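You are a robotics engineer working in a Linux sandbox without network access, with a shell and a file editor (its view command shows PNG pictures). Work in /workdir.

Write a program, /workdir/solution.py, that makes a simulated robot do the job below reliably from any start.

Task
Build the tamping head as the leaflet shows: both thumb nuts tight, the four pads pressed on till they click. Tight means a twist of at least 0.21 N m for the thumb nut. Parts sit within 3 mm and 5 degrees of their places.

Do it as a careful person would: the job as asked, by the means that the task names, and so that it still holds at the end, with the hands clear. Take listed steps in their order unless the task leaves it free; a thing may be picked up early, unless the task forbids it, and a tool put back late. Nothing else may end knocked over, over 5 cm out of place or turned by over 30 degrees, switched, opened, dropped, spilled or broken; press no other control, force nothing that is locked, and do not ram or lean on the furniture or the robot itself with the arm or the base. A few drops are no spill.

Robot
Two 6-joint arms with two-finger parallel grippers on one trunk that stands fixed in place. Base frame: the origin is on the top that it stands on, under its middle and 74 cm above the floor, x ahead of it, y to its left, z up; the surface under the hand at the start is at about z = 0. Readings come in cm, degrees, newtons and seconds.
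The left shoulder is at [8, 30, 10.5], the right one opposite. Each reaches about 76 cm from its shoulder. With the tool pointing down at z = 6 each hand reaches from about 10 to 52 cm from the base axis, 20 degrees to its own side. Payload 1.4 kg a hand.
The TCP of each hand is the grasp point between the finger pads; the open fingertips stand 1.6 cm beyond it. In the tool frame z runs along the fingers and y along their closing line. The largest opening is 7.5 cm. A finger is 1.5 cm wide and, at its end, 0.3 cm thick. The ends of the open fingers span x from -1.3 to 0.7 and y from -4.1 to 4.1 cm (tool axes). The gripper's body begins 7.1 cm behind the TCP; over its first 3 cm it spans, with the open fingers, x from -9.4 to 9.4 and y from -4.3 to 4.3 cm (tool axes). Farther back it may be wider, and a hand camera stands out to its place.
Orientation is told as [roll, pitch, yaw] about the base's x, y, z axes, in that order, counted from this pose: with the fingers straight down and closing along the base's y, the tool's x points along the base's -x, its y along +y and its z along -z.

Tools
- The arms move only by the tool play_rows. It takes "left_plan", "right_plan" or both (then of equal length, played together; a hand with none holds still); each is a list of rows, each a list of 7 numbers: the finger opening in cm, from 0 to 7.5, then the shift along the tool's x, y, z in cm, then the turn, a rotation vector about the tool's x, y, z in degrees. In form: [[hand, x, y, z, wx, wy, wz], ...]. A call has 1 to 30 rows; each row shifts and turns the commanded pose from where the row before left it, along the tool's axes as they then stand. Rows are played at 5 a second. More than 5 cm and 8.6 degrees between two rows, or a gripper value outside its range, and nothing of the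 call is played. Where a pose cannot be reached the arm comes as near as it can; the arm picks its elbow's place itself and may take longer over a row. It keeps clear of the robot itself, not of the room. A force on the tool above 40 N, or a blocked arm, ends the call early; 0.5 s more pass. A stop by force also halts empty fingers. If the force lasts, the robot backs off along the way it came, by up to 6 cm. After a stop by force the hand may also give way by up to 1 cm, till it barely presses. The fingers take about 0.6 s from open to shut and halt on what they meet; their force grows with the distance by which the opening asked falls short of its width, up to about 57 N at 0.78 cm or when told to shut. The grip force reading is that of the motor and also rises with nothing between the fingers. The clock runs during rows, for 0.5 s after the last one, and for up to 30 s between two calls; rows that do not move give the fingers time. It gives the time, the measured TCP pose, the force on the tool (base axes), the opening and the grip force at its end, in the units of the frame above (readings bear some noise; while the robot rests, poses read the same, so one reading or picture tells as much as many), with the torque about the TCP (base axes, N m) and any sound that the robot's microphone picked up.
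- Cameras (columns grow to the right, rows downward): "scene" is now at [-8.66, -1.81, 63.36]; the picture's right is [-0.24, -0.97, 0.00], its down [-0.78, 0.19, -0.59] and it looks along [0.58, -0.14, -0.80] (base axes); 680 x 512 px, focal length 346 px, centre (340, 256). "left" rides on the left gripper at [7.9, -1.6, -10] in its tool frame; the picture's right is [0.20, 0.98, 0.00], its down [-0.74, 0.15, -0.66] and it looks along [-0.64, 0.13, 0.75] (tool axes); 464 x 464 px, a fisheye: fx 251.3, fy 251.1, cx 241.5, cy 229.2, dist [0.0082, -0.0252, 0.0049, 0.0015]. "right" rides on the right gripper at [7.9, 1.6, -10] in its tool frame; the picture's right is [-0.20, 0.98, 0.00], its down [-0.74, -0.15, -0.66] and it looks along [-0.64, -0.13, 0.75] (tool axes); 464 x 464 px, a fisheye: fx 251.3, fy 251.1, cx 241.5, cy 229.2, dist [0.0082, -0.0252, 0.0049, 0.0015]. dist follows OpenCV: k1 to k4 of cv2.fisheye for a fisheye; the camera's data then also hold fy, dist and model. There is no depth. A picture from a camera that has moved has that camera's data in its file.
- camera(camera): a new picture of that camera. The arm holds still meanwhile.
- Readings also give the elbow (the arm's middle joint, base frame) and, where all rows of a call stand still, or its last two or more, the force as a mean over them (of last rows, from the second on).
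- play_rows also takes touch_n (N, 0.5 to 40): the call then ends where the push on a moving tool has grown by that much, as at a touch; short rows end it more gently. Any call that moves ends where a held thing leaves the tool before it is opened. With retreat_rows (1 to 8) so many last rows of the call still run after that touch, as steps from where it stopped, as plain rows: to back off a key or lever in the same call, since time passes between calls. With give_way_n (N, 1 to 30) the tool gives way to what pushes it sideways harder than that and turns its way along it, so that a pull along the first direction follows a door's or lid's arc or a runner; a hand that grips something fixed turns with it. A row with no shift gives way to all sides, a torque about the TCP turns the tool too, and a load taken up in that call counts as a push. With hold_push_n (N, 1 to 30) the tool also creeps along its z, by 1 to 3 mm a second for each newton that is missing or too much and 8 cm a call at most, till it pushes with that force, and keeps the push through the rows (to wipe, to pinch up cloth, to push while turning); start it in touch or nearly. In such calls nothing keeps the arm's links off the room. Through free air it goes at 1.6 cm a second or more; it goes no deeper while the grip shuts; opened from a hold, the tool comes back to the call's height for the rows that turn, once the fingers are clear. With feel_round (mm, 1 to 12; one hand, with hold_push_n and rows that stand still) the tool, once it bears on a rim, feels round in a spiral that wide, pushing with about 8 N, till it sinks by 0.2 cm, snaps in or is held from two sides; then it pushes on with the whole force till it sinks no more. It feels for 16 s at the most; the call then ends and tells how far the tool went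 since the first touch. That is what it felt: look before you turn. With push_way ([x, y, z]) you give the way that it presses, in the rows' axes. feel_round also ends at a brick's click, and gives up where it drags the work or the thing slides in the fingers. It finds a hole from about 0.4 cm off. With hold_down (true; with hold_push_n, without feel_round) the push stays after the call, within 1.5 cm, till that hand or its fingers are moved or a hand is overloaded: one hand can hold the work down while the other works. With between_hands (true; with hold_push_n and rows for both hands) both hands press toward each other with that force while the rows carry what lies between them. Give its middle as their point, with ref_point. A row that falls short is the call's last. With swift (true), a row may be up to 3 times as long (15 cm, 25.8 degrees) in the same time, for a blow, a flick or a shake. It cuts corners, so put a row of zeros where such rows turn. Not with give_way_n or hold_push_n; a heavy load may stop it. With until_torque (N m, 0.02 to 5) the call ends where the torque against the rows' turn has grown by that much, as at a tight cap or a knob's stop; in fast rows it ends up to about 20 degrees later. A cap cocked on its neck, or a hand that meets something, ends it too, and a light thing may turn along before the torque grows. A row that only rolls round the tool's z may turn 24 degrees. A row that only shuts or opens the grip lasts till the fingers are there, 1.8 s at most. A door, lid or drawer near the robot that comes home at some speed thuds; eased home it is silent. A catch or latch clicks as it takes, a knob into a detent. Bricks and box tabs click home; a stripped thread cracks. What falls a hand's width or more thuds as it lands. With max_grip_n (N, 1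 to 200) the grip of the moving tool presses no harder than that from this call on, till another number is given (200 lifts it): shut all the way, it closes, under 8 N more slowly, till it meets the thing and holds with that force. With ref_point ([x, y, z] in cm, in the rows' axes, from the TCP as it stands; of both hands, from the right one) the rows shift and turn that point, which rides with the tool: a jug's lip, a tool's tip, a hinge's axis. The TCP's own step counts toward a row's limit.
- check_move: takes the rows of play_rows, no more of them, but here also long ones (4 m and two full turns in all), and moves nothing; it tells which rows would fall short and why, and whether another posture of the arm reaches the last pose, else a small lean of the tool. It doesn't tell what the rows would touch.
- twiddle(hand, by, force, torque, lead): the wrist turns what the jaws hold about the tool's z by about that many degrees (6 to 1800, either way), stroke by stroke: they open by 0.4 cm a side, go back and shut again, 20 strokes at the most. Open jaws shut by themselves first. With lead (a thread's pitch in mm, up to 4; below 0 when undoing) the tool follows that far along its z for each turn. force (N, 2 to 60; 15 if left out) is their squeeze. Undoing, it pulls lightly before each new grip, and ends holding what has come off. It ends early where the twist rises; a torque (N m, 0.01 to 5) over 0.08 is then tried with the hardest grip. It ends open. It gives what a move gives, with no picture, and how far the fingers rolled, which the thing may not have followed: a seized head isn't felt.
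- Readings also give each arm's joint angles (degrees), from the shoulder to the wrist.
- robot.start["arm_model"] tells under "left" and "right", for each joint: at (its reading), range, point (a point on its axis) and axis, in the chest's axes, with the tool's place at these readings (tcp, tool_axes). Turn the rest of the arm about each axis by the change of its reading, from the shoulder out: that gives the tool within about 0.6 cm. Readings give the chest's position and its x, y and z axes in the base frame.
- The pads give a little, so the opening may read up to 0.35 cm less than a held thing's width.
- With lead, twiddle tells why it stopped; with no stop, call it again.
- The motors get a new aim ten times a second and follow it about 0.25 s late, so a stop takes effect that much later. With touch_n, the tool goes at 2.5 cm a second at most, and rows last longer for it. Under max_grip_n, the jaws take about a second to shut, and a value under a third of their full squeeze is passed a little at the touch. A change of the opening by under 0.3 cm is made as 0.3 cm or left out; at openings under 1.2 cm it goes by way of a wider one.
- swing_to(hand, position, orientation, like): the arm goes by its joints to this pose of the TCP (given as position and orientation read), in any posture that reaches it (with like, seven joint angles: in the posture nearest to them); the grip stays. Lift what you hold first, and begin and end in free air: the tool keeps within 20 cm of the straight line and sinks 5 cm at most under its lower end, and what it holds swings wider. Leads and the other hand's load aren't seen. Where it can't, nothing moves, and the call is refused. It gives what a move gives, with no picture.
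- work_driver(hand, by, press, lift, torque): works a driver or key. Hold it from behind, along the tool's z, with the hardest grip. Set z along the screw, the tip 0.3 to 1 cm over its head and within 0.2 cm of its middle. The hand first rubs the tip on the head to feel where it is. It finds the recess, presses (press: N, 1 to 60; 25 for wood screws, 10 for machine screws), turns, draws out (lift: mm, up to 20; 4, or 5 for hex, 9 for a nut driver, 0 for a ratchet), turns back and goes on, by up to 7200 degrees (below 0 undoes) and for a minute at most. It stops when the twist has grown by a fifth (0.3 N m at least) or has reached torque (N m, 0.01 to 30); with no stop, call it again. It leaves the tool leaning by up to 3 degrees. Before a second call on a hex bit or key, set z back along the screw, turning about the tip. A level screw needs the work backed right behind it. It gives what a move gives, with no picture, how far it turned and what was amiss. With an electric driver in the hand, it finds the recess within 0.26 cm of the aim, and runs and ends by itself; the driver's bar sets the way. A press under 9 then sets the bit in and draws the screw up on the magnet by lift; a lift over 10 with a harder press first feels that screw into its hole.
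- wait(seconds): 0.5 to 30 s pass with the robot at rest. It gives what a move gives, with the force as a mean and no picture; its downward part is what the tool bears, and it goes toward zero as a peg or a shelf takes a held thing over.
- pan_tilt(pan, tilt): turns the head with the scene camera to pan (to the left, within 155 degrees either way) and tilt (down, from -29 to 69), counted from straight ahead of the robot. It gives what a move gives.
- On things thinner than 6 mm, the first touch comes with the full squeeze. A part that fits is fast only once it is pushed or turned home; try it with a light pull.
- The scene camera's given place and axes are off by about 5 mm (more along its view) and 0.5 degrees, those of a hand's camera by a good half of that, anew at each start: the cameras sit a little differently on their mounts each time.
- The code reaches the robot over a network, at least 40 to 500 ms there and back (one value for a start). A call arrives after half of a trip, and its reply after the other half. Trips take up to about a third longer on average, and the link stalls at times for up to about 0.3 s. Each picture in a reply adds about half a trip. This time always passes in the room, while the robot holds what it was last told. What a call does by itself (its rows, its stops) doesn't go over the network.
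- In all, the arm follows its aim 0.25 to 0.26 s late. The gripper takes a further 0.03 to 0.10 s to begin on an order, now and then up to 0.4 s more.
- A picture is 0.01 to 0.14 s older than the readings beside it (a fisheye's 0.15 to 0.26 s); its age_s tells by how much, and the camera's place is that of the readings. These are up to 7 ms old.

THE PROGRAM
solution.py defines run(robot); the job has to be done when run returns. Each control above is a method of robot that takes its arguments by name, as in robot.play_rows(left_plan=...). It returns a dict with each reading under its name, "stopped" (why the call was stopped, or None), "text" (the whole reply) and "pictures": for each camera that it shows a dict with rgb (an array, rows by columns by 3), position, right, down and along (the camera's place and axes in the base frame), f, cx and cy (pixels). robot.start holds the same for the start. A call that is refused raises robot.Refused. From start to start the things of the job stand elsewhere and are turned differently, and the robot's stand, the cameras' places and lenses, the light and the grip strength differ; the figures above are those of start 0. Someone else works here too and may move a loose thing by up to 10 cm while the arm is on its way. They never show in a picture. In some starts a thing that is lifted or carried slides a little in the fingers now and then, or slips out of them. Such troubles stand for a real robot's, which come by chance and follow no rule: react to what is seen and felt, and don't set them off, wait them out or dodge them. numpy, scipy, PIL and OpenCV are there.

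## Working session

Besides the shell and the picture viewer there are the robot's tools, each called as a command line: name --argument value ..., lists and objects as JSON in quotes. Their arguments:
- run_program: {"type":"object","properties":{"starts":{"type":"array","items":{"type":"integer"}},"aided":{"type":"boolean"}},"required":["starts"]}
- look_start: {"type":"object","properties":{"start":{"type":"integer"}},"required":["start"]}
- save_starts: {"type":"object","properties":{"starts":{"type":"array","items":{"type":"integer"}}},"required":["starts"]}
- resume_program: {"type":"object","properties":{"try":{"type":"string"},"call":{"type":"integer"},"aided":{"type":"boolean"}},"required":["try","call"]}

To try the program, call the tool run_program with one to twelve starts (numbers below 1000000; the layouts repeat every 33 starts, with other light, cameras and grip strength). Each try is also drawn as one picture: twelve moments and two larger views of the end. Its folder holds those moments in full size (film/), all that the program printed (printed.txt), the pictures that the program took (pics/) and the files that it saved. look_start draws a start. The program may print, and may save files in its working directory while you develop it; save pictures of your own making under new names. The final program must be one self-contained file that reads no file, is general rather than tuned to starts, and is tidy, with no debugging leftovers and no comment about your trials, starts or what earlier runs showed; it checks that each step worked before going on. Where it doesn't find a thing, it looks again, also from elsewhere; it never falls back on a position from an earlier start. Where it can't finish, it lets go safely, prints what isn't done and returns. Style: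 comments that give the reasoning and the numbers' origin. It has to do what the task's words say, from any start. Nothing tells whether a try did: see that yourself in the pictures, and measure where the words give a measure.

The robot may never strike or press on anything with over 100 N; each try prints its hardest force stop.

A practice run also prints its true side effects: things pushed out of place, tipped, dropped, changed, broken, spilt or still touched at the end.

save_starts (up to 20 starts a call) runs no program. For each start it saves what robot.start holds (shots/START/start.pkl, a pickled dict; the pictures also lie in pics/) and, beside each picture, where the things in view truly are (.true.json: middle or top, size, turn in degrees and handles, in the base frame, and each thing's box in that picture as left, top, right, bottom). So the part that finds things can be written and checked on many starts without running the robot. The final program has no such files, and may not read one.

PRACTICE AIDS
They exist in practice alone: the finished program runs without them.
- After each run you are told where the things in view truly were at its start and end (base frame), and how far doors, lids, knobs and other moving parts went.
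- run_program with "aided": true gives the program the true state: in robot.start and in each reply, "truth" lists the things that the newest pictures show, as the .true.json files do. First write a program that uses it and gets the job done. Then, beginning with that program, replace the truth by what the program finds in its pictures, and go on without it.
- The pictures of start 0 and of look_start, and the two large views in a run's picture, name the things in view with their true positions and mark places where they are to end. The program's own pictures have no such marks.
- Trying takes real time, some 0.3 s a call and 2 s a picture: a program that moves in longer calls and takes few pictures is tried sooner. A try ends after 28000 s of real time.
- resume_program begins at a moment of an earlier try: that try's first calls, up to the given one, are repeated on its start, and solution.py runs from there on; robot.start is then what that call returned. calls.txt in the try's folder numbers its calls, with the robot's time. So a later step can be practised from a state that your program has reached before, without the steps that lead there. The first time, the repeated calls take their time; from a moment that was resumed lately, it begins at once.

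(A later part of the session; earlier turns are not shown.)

View /workdir/v/a.png

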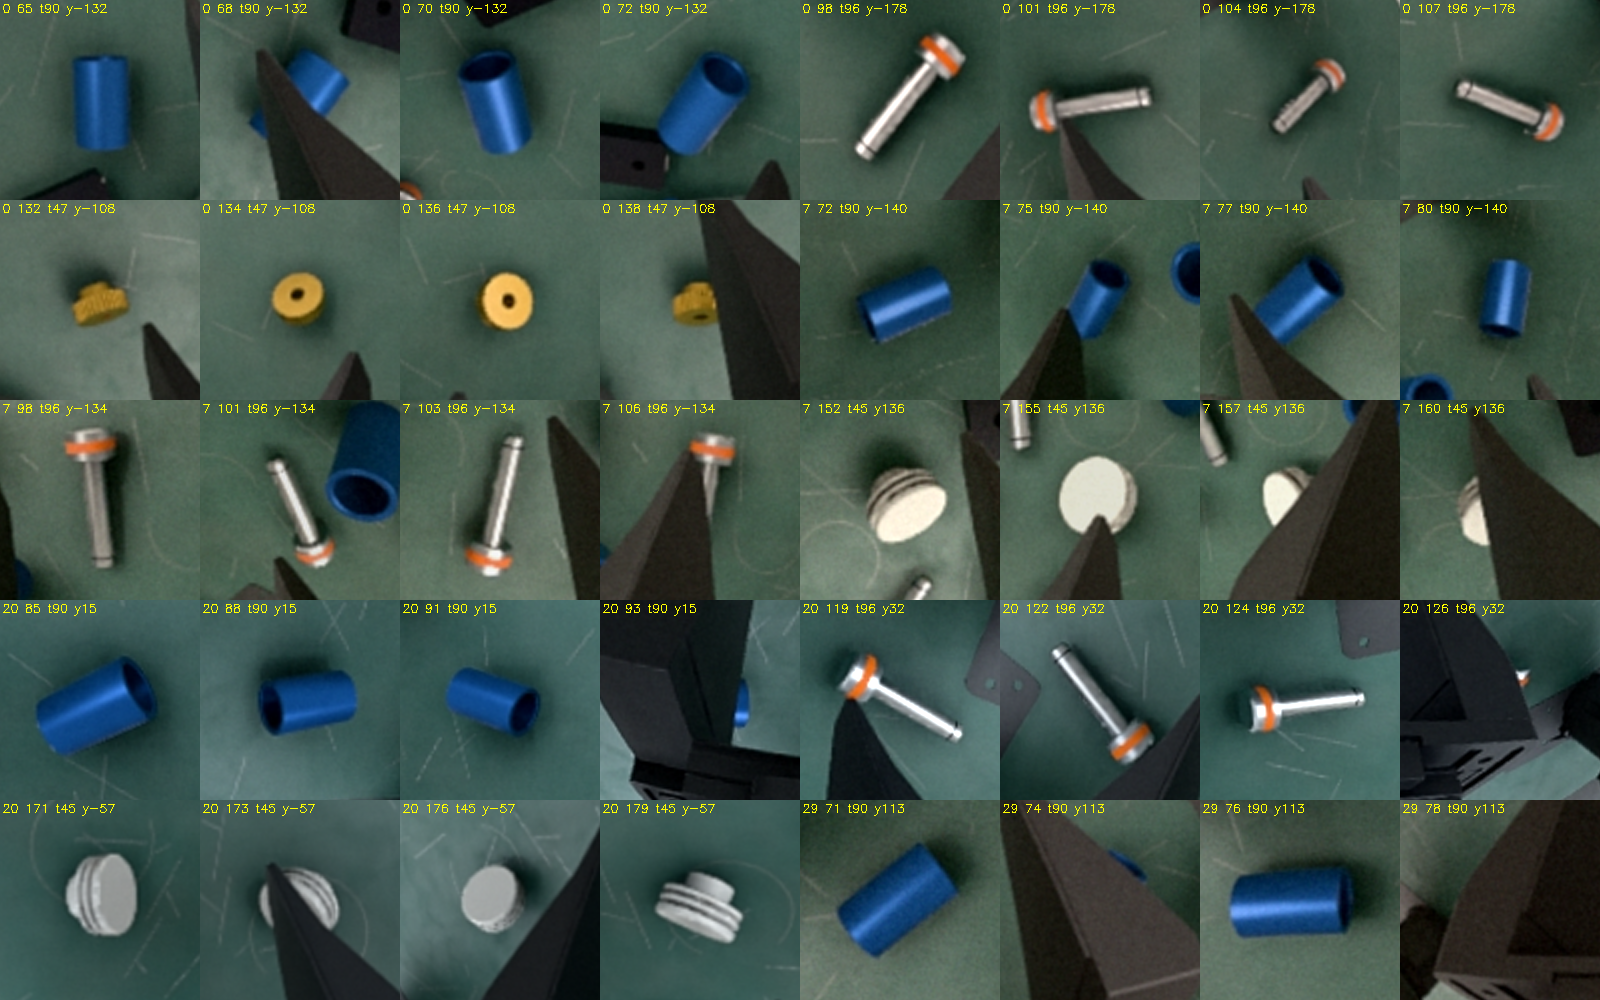

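```bash
cd /workdir && wc -l src/*.py && cat src/1_geometry.py src/2_parts.py src/3_sight.py
```

```text
   152 src/1_geometry.py
   189 src/2_parts.py
   161 src/3_sight.py
   103 src/3b_spot.py
   150 src/4_linkage.py
   246 src/5_arm.py
   105 src/6_belief.py
   177 src/7_plan.py
   233 src/8_bench.py
   320 src/8b_handling.py
   304 src/9_job.py
  2140 total
"""Builds the tamping head as its leaflet shows.

Order: four barrels onto the manifold's spigots, four piston rods into the barrels, the guide
plate over rods and studs, two thumb nuts tight, four pads pressed on.

The scene camera finds the parts roughly. Each arm then learns the errors of its readings by
looking at the manifold, and every grasp and every joining is aimed with the hand's camera, by
fitting the known outlines of the parts to the edges in the picture.

Units: cm, degrees, newtons. A pose is a 4 x 4 matrix. A part's own frame has its origin in the
middle of its foot and z up; for the manifold and the plate, x runs along the length.
"""
import copy
import itertools

import cv2
import numpy as np
from scipy.spatial import ConvexHull
from scipy.spatial.transform import Rotation

X, Y, Z = np.eye(3)
DOWN = np.diag([-1.0, 1.0, -1.0])  # the tool's axes at orientation [0, 0, 0]


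class Trouble(Exception):
    """A step did not work out."""


# ---------------------------------------------------------------------------- geometry

def pose(turn=(0, 0, 0), place=(0, 0, 0)):
    """A pose from a rotation vector in degrees, or poses from rotation matrices, and a position."""
    turn = np.asarray(turn, float)
    if turn.ndim == 1:
        turn = cv2.Rodrigues(np.radians(turn))[0]
    result = np.zeros(np.broadcast_shapes(turn.shape[:-2], np.shape(place)[:-1]) + (4, 4))
    result[..., :3, :3], result[..., :3, 3], result[..., 3, 3] = turn, place, 1
    return result


def shift(x=0.0, y=0.0, z=0.0):
    return pose(np.eye(3), (x, y, z))


def turns(axis, angles):
    """Rotation matrices about one axis."""
    skew, angles = np.cross(np.eye(3), axis), np.radians(angles)[..., None, None]
    return np.eye(3) + np.sin(angles) * skew + (1 - np.cos(angles)) * (skew @ skew)


def rotated(turn, vectors):
    return np.einsum('...ij,...j->...i', turn, vectors)


def inv(frame):
    back = np.swapaxes(frame[..., :3, :3], -1, -2)
    return pose(back, -rotated(back, frame[..., :3, 3]))


def carry(frame, points):
    """Points given in a frame (or in each of many), expressed in that frame's parent."""
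    origin = frame[:3, 3] if frame.ndim == 2 else frame[..., None, :3, 3]
    return np.asarray(points, float) @ np.swapaxes(frame[..., :3, :3], -1, -2) + origin


def to_pose(step):
    """A step is a shift and a rotation vector, six numbers."""
    return pose(step[3:], step[:3])


def to_step(frame):
    turn = Rotation.from_matrix(frame[..., :3, :3]).as_rotvec(degrees=True)
    return np.concatenate([frame[..., :3, 3], turn], -1)


def squared_up(axes):
    """The rotation nearest to three axes that were read with rounding."""
    return Rotation.from_matrix(np.transpose(axes)).as_matrix()


def turned_about(frame, turn, point):
    """The frame after a turn (base axes) about a point."""
    return pose(turn, point) @ shift(*-np.asarray(point)) @ frame


def heading(vector):
    return np.degrees(np.arctan2(vector[1], vector[0]))


def angle_about(axis, start, end):
    """The turn about an axis that takes one direction to the side of another."""
    along = (start * axis).sum(-1) * (end * axis).sum(-1)
    return np.degrees(np.arctan2((np.cross(start, end) * axis).sum(-1), (start * end).sum(-1) - along))


def wrap(angle):
    return (angle + 180) % 360 - 180


def length(vectors):
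    return np.linalg.norm(vectors, axis=-1)


def unit(vectors):
    return vectors / (length(vectors)[..., None] + 1e-12)


def circle(count):
    angle = np.arange(count) * 2 * np.pi / count
    return np.c_[np.cos(angle), np.sin(angle), np.zeros(count)]


def box(xs, ys, zs):
    return np.array(list(itertools.product(xs, ys, zs)), float)


def drum(radius, low, high, x=0.0):
    return np.vstack([circle(12) * radius * 1.02 + (x, 0, z) for z in (low, high)])


class Solid:
    """A convex body, for clearances and for what hides what in a picture."""

    def __init__(self, corners, planes=None):
        self.corners = np.asarray(corners, float)
        if planes is None:
            planes = np.unique(ConvexHull(self.corners).equations.round(5), axis=0)
        self.planes = planes

    def at(self, frame):
        return Solid(carry(frame, self.corners), self.planes @ inv(frame))

    def distance(self, points):
        """Negative inside; beside a corner it errs on the small side."""
        return (points @ self.planes[:, :3].T + self.planes[:, 3]).max(-1)

    def hides(self, eye, points, margin):
        """Whether the body, grown by margin, lies between the eye and each point."""
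        start = self.planes[:, :3] @ eye + self.planes[:, 3] - margin
        rate = (points - eye) @ self.planes[:, :3].T + 1e-12
        cut = -start / rate
        enter = np.where(rate < 0, cut, 0).max(1)
        leave = np.where(rate > 0, cut, 1).min(1)
        return np.maximum(enter, 0) < np.minimum(leave, 1)


def hidden(solids, eye, points, margin=0.1):
    result = np.zeros(len(points), bool)
    for solid in solids:
        result |= solid.hides(eye, points, margin)
    return result


# ---------------------------------------------------------------------------- the parts

# Sizes as measured on the parts.
PORTS = (-9.0, -3.0, 3.0, 9.0)  # spigots, and the plate's bushes, along the manifold
STUDS = (-13.8, 13.8)
DECK = 2.4  # the manifold's top face
SPIGOT_TOP = 3.05
STUD_TOP = 9.9
BARREL_TOP = DECK + 5.0
ROD_TOP = SPIGOT_TOP + 7.6
PLATE_TOP = BARREL_TOP + 1.2

# Colour weights on the balanced picture. Each is high on the inside of an edge, and scaled so
# that a clear edge drops by 2 or more.
LIGHT = np.array([1, 0, 0]) / 25  # metal and white; the mat has little red
STEEL = np.array([0, 0, 1]) / 22  # the same, where it borders on orange
DARK = np.array([0, -1, 0]) / 15
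BLUE = np.array([-0.6, -0.4, 1]) / 11
BRASS = np.array([0.6, 0.4, -1]) / 14
ORANGE = np.array([1, -0.6, -0.4]) / 14

# An outline is a table of edge samples: point, tangent, outward direction, colour weight.


def straight(start, end, outward, colour, spacing=0.3):
    start, end = np.array(start, float), np.array(end, float)
    count = max(2, int(length(end - start) / spacing))
    points = start + np.outer((np.arange(count) + 0.5) / count, end - start)
    rest = np.r_[(end - start) / length(end - start), outward, colour]
    return np.c_[points, np.tile(rest, (count, 1))]


def ring(radius, z, colour, x=0.0, count=32):
    out = circle(count)
    return np.c_[out * radius + (x, 0, z), np.cross(Z, out), out, np.tile(colour, (count, 1))]


def near(edges, eye):
    return edges[((eye - edges[:, :3]) * edges[:, 6:9]).sum(1) > 0]


def far(edges, eye):
    return edges[((eye - edges[:, :3]) * edges[:, 6:9]).sum(1) <= 0]


def flanks(radius, low, high, colour, eye, x=0.0, spacing=0.25):
    """The two sides of an upright cylinder as the eye sees them."""
    towards = (eye - (x, 0, 0)) * (1, 1, 0)
    share = min(radius / max(length(towards), 1e-6), 1.0)
    towards /= max(length(towards), 1e-6)
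    sides = [towards * share + sign * np.sqrt(1 - share ** 2) * np.cross(Z, towards) for sign in (1, -1)]
    return np.vstack([straight(out * radius + (x, 0, low), out * radius + (x, 0, high), out, colour, spacing)
                      for out in sides])


def silhouette(radius, low, high, colour, eye):
    top = (far if eye[2] > high else near)(ring(radius, high, colour), eye)
    foot = (near if eye[2] > low else far)(ring(radius, low, colour), eye)
    return np.vstack([top, foot, flanks(radius, low, high, colour, eye)])


def rectangle(half_x, half_y, z, colour):
    return np.vstack(
        [straight((-half_x, s * half_y, z), (half_x, s * half_y, z), s * Y, colour, 0.4) for s in (1, -1)]
        + [straight((s * half_x, -half_y, z), (s * half_x, half_y, z), s * X, colour, 0.25) for s in (1, -1)])


def manifold_outline(eye):
    holes = [ring(0.2, SPIGOT_TOP, -LIGHT, x, 10) for x in PORTS]
    tips = [ring(0.39, STUD_TOP, LIGHT, x, 12) for x in STUDS]
    return np.vstack([rectangle(15.5, 2.83, DECK, LIGHT)] + holes + tips)


def barrel_outline(eye):
    return silhouette(1.58, 0.0, 4.95, BLUE, eye)


def mouth_outline(eye):
    """Of a barrel on the manifold only the rim is true; the bright metal eats into its other edges."""
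    return far(ring(1.6, 5.0, BLUE), eye)


def tip_outline(eye):
    """A piston rod's chamfered tip and the dark groove under it."""
    return np.vstack([near(ring(0.59, 7.45, LIGHT, count=20), eye), far(ring(0.48, 7.6, LIGHT, count=20), eye),
                      near(ring(0.59, 7.06, LIGHT, count=12), eye)])


def rod_outline(eye):
    piston = ring(1.21, 1.5, STEEL)
    shank = Solid(drum(0.6, 1.5, 7.6))  # it mirrors its surroundings and shows no edge of its own
    return np.vstack([piston[~shank.hides(eye, piston[:, :3], 0.05)], near(ring(1.26, 0.6, ORANGE), eye),
                      tip_outline(eye)])


def plate_outline(eye):
    top, foot = rectangle(15.5, 2.2, 1.2, DARK), rectangle(15.5, 2.2, 0.0, DARK)
    bushes = [ring(radius, 1.2, sign * LIGHT, x, 20) for x in PORTS for radius, sign in ((0.97, 1), (0.62, -1))]
    return np.vstack([far(top, eye), near(foot, eye)] + bushes)


def nut_outline(eye):
    return np.vstack([silhouette(1.48, 0.7, 1.7, BRASS, eye), ring(0.4, 1.7, -BRASS, count=16)])


def pad_outline(eye):
    return np.vstack([silhouette(2.1, 1.18, 2.5, LIGHT, eye), near(ring(2.1, 2.5, LIGHT), eye)])


def holder_outline(eye):
    return np.vstack([far(rectangle(9.4, 2.2, 1.6, DARK), eye), near(rectangle(9.4, 2.2, 0.0, DARK), eye)])


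def leaflet_outline(eye):
    """The front edge, and the sides as far up as the mat lies behind them."""
    return np.vstack([straight((-20, 0, 0), (20, 0, 0), -Y, LIGHT, 0.5)]
                     + [straight((s * 21, 0.7, 2), (s * 21, 5.5, 10), s * X, LIGHT, 0.5) for s in (1, -1)])


def column(radius, heights):
    return [(0, 0, z, radius) for z in heights]


class Kind:
    """bodies: its convex pieces. balls: a cover of it (x, y, z, radius) for when it is carried.
    width and grip: how wide it is between the fingers, and how high above its foot they pinch it.
    weight: in newtons. symmetry: after how many degrees of yaw it looks the same; 0 if it is round.
    give: by how much, at most, a grip reads short of its width."""

    def __init__(self, name, outline, bodies, balls=(), width=None, grip=None, weight=None, symmetry=0, give=0.5):
        self.name, self.outline, self.balls, self.symmetry = name, outline, np.array(balls), symmetry
        self.width, self.grip, self.weight, self.give = width, grip, weight, give
        self.solids = [Solid(corners) for corners in bodies]
        self.top = np.vstack(bodies)[:, 2].max()

    def fills(self, gap):
        """Whether shut fingers that are this far apart have such a part between them."""
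        return -self.give < gap - self.width < 0.25


MANIFOLD = Kind('manifold', manifold_outline,
                [box((-15.5, 15.5), (-2.8, 2.8), (0, DECK)), box((-9.7, 9.7), (-3.4, 3.4), (0, 1.7))]
                + [drum(0.4, DECK, STUD_TOP, x) for x in STUDS], symmetry=180)
BARREL = Kind('barrel', barrel_outline, [drum(1.6, 0, 5.0)], column(1.8, (1.3, 2.5, 3.7)), 3.2, 3.2, 0.4)
ROD = Kind('piston rod', rod_outline, [drum(1.25, 0, 1.5), drum(0.6, 1.5, 7.6)],
           column(1.3, [0.9]) + column(0.7, (2.5, 4, 5.5, 7)), 1.2, 6.1, 0.7)
PLATE = Kind('guide plate', plate_outline, [box((-15.5, 15.5), (-2.2, 2.2), (0, 1.2))],
             np.c_[box(np.linspace(-15, 15, 21), (-1.6, 1.6), [0.6]), np.full(42, 0.8)], 4.4, 1.1, 4.2, 180)
NUT = Kind('thumb nut', nut_outline, [drum(1.5, 0.65, 1.7), drum(0.8, 0, 0.65)], column(1.5, [1.2]), 3.0, 1.35, 0.6)
PAD = Kind('pad', pad_outline, [drum(2.1, 1.1, 2.5), drum(1.2, 0, 1.1)], column(2.1, [1.8]), 4.2, 1.7, 0.3, give=1.5)

# Things to keep clear of, with a margin for how roughly they are found. The leaflet's frame lies in
# the middle of its front edge; it leans back along y by 30 degrees, and the wall stands 22 cm behind that edge.
HOLDER = Kind('piston holder', holder_outline, [box((-9.7, 9.7), (-2.5, 2.5), (0, 1.8))], symmetry=180)
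CARTON = Kind('carton', None, [box((-9.5, 9.5), (-7.5, 7.5), (0, 9))], symmetry=180)
LEAFLET = Kind('leaflet', leaflet_outline,
               [np.vstack([box((-22, 22), (-1.2, 21), [0]), box((-22, 22), (14.2, 18), [27.5])]),
                box((-150, 150), (20, 60), (0, 150))], symmetry=360)


class Thing:
    def __init__(self, kind, frame, doubt=1.0):
        self.kind, self.frame, self.doubt = kind, frame, doubt  # doubt: how far off it may stand, one deviation

    @property
    def place(self):
        return self.frame[:3, 3]

    def solids(self, parent=np.eye(4)):
        return [solid.at(parent @ self.frame) for solid in self.kind.solids]


def joint_outline(things):
    """The outline of several things, without the edges that they hide from each other."""
    solids = [thing.solids() for thing in things]

    def outline(eye):
        tables = []
        for thing, own in zip(things, solids):
            own_outline = mouth_outline if thing.kind is BARREL else thing.kind.outline
            edges = own_outline(carry(inv(thing.frame), eye))
            turn = thing.frame[:3, :3].T
            edges = np.c_[carry(thing.frame, edges[:, :3]), edges[:, 3:6] @ turn, edges[:, 6:9] @ turn, edges[:, 9:]]
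            others = [solid for group in solids if group is not own for solid in group]
            tables.append(edges[~hidden(others, eye, edges[:, :3])])
        return np.vstack(tables)
    return outline


# ---------------------------------------------------------------------------- pictures

MAT_GREEN = 94  # the mat's green in a well exposed picture
EDGE_NOISE = 0.9  # px; well above the scatter, as neighbouring samples share their errors


def deviations(*sizes):
    return np.diag(np.square(sizes))


class View:
    """A picture with its lens, its brightness evened out by that of the green mat."""

    def __init__(self, picture):
        self.frame = pose(squared_up([picture['right'], picture['down'], picture['along']]), picture['position'])
        self.focal = np.array([picture['f'], picture.get('fy', picture['f'])])
        self.centre = np.array([picture['cx'], picture['cy']]) - 0.5
        self.fisheye = picture.get('dist')
        self.blockers = []  # solids in the base frame that may stand in the way
        image = np.asarray(picture['rgb'], np.float32)
        red, green, blue = cv2.split(cv2.blur(image, (5, 5)) + 1)
        mat = (green > red + 10) & (green > 1.12 * red) & (green > 0.95 * blue)
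        self.image = image * float(np.clip(MAT_GREEN / np.median(green[mat]), 0.8, 1.35)) if mat.sum() > 500 else image

    def bend(self, angle):
        square, k = angle ** 2, self.fisheye
        return 1 + square * (k[0] + square * (k[1] + square * (k[2] + square * k[3])))

    def pixels(self, points):
        """Pixels of points in the base frame."""
        local = carry(inv(self.frame), points)
        if self.fisheye is None:
            return local[..., :2] / np.maximum(local[..., 2:], 1e-3) * self.focal + self.centre
        off = length(local[..., :2]) + 1e-9
        angle = np.arctan2(off, local[..., 2])
        scale = angle * self.bend(np.minimum(angle, 1.3)) / off
        return local[..., :2] * scale[..., None] * self.focal + self.centre

    def on_level(self, pixels, z):
        """Where the rays of these pixels meet the height z (far away if they never do)."""
        flat = (np.asarray(pixels, float) - self.centre) / self.focal
        forward = np.ones(flat.shape[:-1])
        if self.fisheye is not None:
            angle = off = length(flat) + 1e-9
            for _ in range(6):
                angle = off / self.bend(angle)
            flat, forward = flat * (np.sin(angle) / off)[..., None], np.cos(angle)
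        ray = np.concatenate([flat, forward[..., None]], -1) @ self.frame[:3, :3].T
        return self.eye + ray * (z - self.eye[2]) / np.minimum(ray[..., 2:], -1e-3)

    @property
    def eye(self):
        return self.frame[:3, 3]

    def shows(self, points, border=4):
        pixels = self.pixels(points)
        inside = ((pixels > border) & (pixels < np.array(self.image.shape[1::-1]) - border)).all(-1)
        if self.fisheye is not None:  # the lens's image circle ends 62 degrees off its axis
            inside &= length(pixels - self.centre) < 268 - border
        return inside & ~hidden(self.blockers, self.eye, points)

    def colours(self, pixels):
        """Colours at an array of pixels (two or more leading axes); NaN outside the picture."""
        grid = np.asarray(pixels, np.float32).reshape(-1, pixels.shape[-2], 2)
        found = cv2.remap(self.image, grid[..., 0], grid[..., 1], cv2.INTER_LINEAR, borderValue=[np.nan] * 4)
        return found.reshape(pixels.shape[:-1] + (3,))

    def visible(self, frame, outline):
        edges = outline(carry(inv(frame), self.eye))
        return edges[self.shows(carry(frame, edges[:, :3]))]

    def drawn(self, frame, edges):
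        """The pixels of an outline's samples, and their outward normals in the picture."""
        pixels = self.pixels(carry(frame, edges[:, :3]))
        along = self.pixels(carry(frame, edges[:, :3] + 0.01 * edges[:, 3:6])) - pixels
        out = self.pixels(carry(frame, edges[:, :3] + 0.01 * edges[:, 6:9])) - pixels
        normals = along[:, ::-1] * (1, -1) / (length(along)[:, None] + 1e-12)
        return pixels, normals * np.sign((normals * out).sum(1))[:, None]

    def rates(self, frame, points):
        """How the pixels of points move with a step of their frame: points x 2 x 6."""
        pixels = self.pixels(carry(frame, points))
        return np.stack([(self.pixels(carry(frame @ to_pose(step), points)) - pixels) / 1e-3
                         for step in np.eye(6) * 1e-3], -1)

    def edges_near(self, pixels, normals, colours, reach):
        """For each sample the edge of its colour within reach: its pixel and its strength."""
        steps = np.arange(-reach - 1.5, reach + 1.51, 0.5)
        across = pixels[:, None] + steps[:, None] * normals[:, None]
        aside = (normals[:, ::-1] * (0.8, -0.8))[:, None]
        profile = sum(self.colours(across + k * aside) for k in (-1, 0, 1)) / 3
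        change = np.nan_to_num(profile[:, :-4] - profile[:, 4:])
        drop = (change * colours[:, None]).sum(-1)
        steps, each = steps[2:-2], np.arange(len(pixels))
        peaks = drop[:, 1:-1] * (drop[:, 1:-1] >= drop[:, :-2]) * (drop[:, 1:-1] > drop[:, 2:])
        best = np.argmax(peaks * np.exp(-0.5 * (steps[1:-1] / reach) ** 2), 1) + 1
        before, top, after = (drop[each, best + k] for k in (-1, 0, 1))
        offset = steps[best] + np.clip(0.25 * (before - after) / np.minimum(before - 2 * top + after, -1e-6), -0.5, 0.5)
        return pixels + offset[:, None] * normals, peaks[each, best - 1]

    def search(self, frame, outline, spread):
        """Coarse to fine, the pose whose outline meets the most edges. spread is the covariance
        of the step, in its own frame, that takes frame to the true pose."""
        root, reach, strayed = np.linalg.cholesky(spread), np.inf, np.zeros(6)
        while reach > 2.3:
            edges = self.visible(frame, outline)
            if len(edges) < 8:
                break
            edges = edges[np.linspace(0, len(edges) - 1, min(len(edges), 120)).astype(int)]
            pixels, normals = self.drawn(frame, edges)
            rates = self.rates(frame, edges[:, :3]) @ root
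            squares, axes = np.linalg.eigh(np.einsum('npk,npl->kl', rates, rates) / len(edges))
            sizes = np.sqrt(np.maximum(squares, 1e-9))  # px for one deviation along each axis
            widths = np.minimum(3 * sizes, reach)
            gauge = 1.5  # half the px between tries, widened till there are few enough of them
            while np.prod(2 * np.round(widths / gauge / 2) + 1) > 15000:
                gauge *= 1.1
            counts = np.round(widths / gauge / 2)
            grid = np.meshgrid(*(np.arange(-n, n + 1) * 2 * gauge / size for n, size in zip(counts, sizes)))
            steps = np.stack(grid, -1).reshape(-1, 6) @ axes.T
            moved = pixels + (steps @ rates.reshape(-1, 6).T).reshape(len(steps), -1, 2)
            change = self.colours(moved - 1.3 * gauge * normals) - self.colours(moved + 1.3 * gauge * normals)
            score = np.clip(np.nan_to_num(np.einsum('snc,nc->sn', change, edges[:, 9:])), -1, 2.5).mean(1)
            best = steps[np.argmax(score - 0.012 * ((strayed + steps) ** 2).sum(1))]
            frame, strayed, reach = frame @ to_pose(root @ best), strayed + best, min(reach / 2, 3 * gauge) * (gauge > 1.5)
        return frame

    def find(self, expected, outline, spread):
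        return self.fit(expected, outline, spread, self.search(expected, outline, spread), (6, 4, 3, 2, 2))

    def fit(self, expected, outline, spread, start=None, reaches=(4, 3, 2, 2)):
        """Fits an outline to the picture's edges, held towards expected by spread."""
        prior = np.linalg.inv(spread)
        frame = expected if start is None else start
        edges = self.visible(frame, outline)
        if len(edges) < 8:
            return Fit(expected, spread, 0, 0.0)
        for reach in reaches:
            pixels, normals = self.drawn(frame, edges)
            found, strength = self.edges_near(pixels, normals, edges[:, 9:], reach)
            rates = np.einsum('npk,np->nk', self.rates(frame, edges[:, :3]), normals)
            for power in (1, 1, 2, 2):
                miss = ((found - self.pixels(carry(frame, edges[:, :3]))) * normals).sum(1)
                weight = np.clip(strength - 0.7, 0, 1) / (1 + (miss / (0.35 * reach)) ** 2) ** power / EDGE_NOISE ** 2
                knowledge = prior + rates.T @ (rates * weight[:, None])
                pull = rates.T @ (weight * miss) - prior @ to_step(inv(expected) @ frame)
                frame = frame @ to_pose(np.linalg.solve(knowledge, pull))
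        met = (strength > 1) & (abs(miss) < 1)
        return Fit(frame, np.linalg.inv(knowledge), met.sum(), met.mean())


class Fit:
    """A fitted pose, its covariance, and how many (and what share) of the samples met an edge."""

    def __init__(self, frame, covariance, count, share):
        self.frame, self.covariance, self.count, self.share = frame, covariance, count, share

    def good(self, share=0.5, count=15):
        return bool(self.share >= share and self.count >= count)
```

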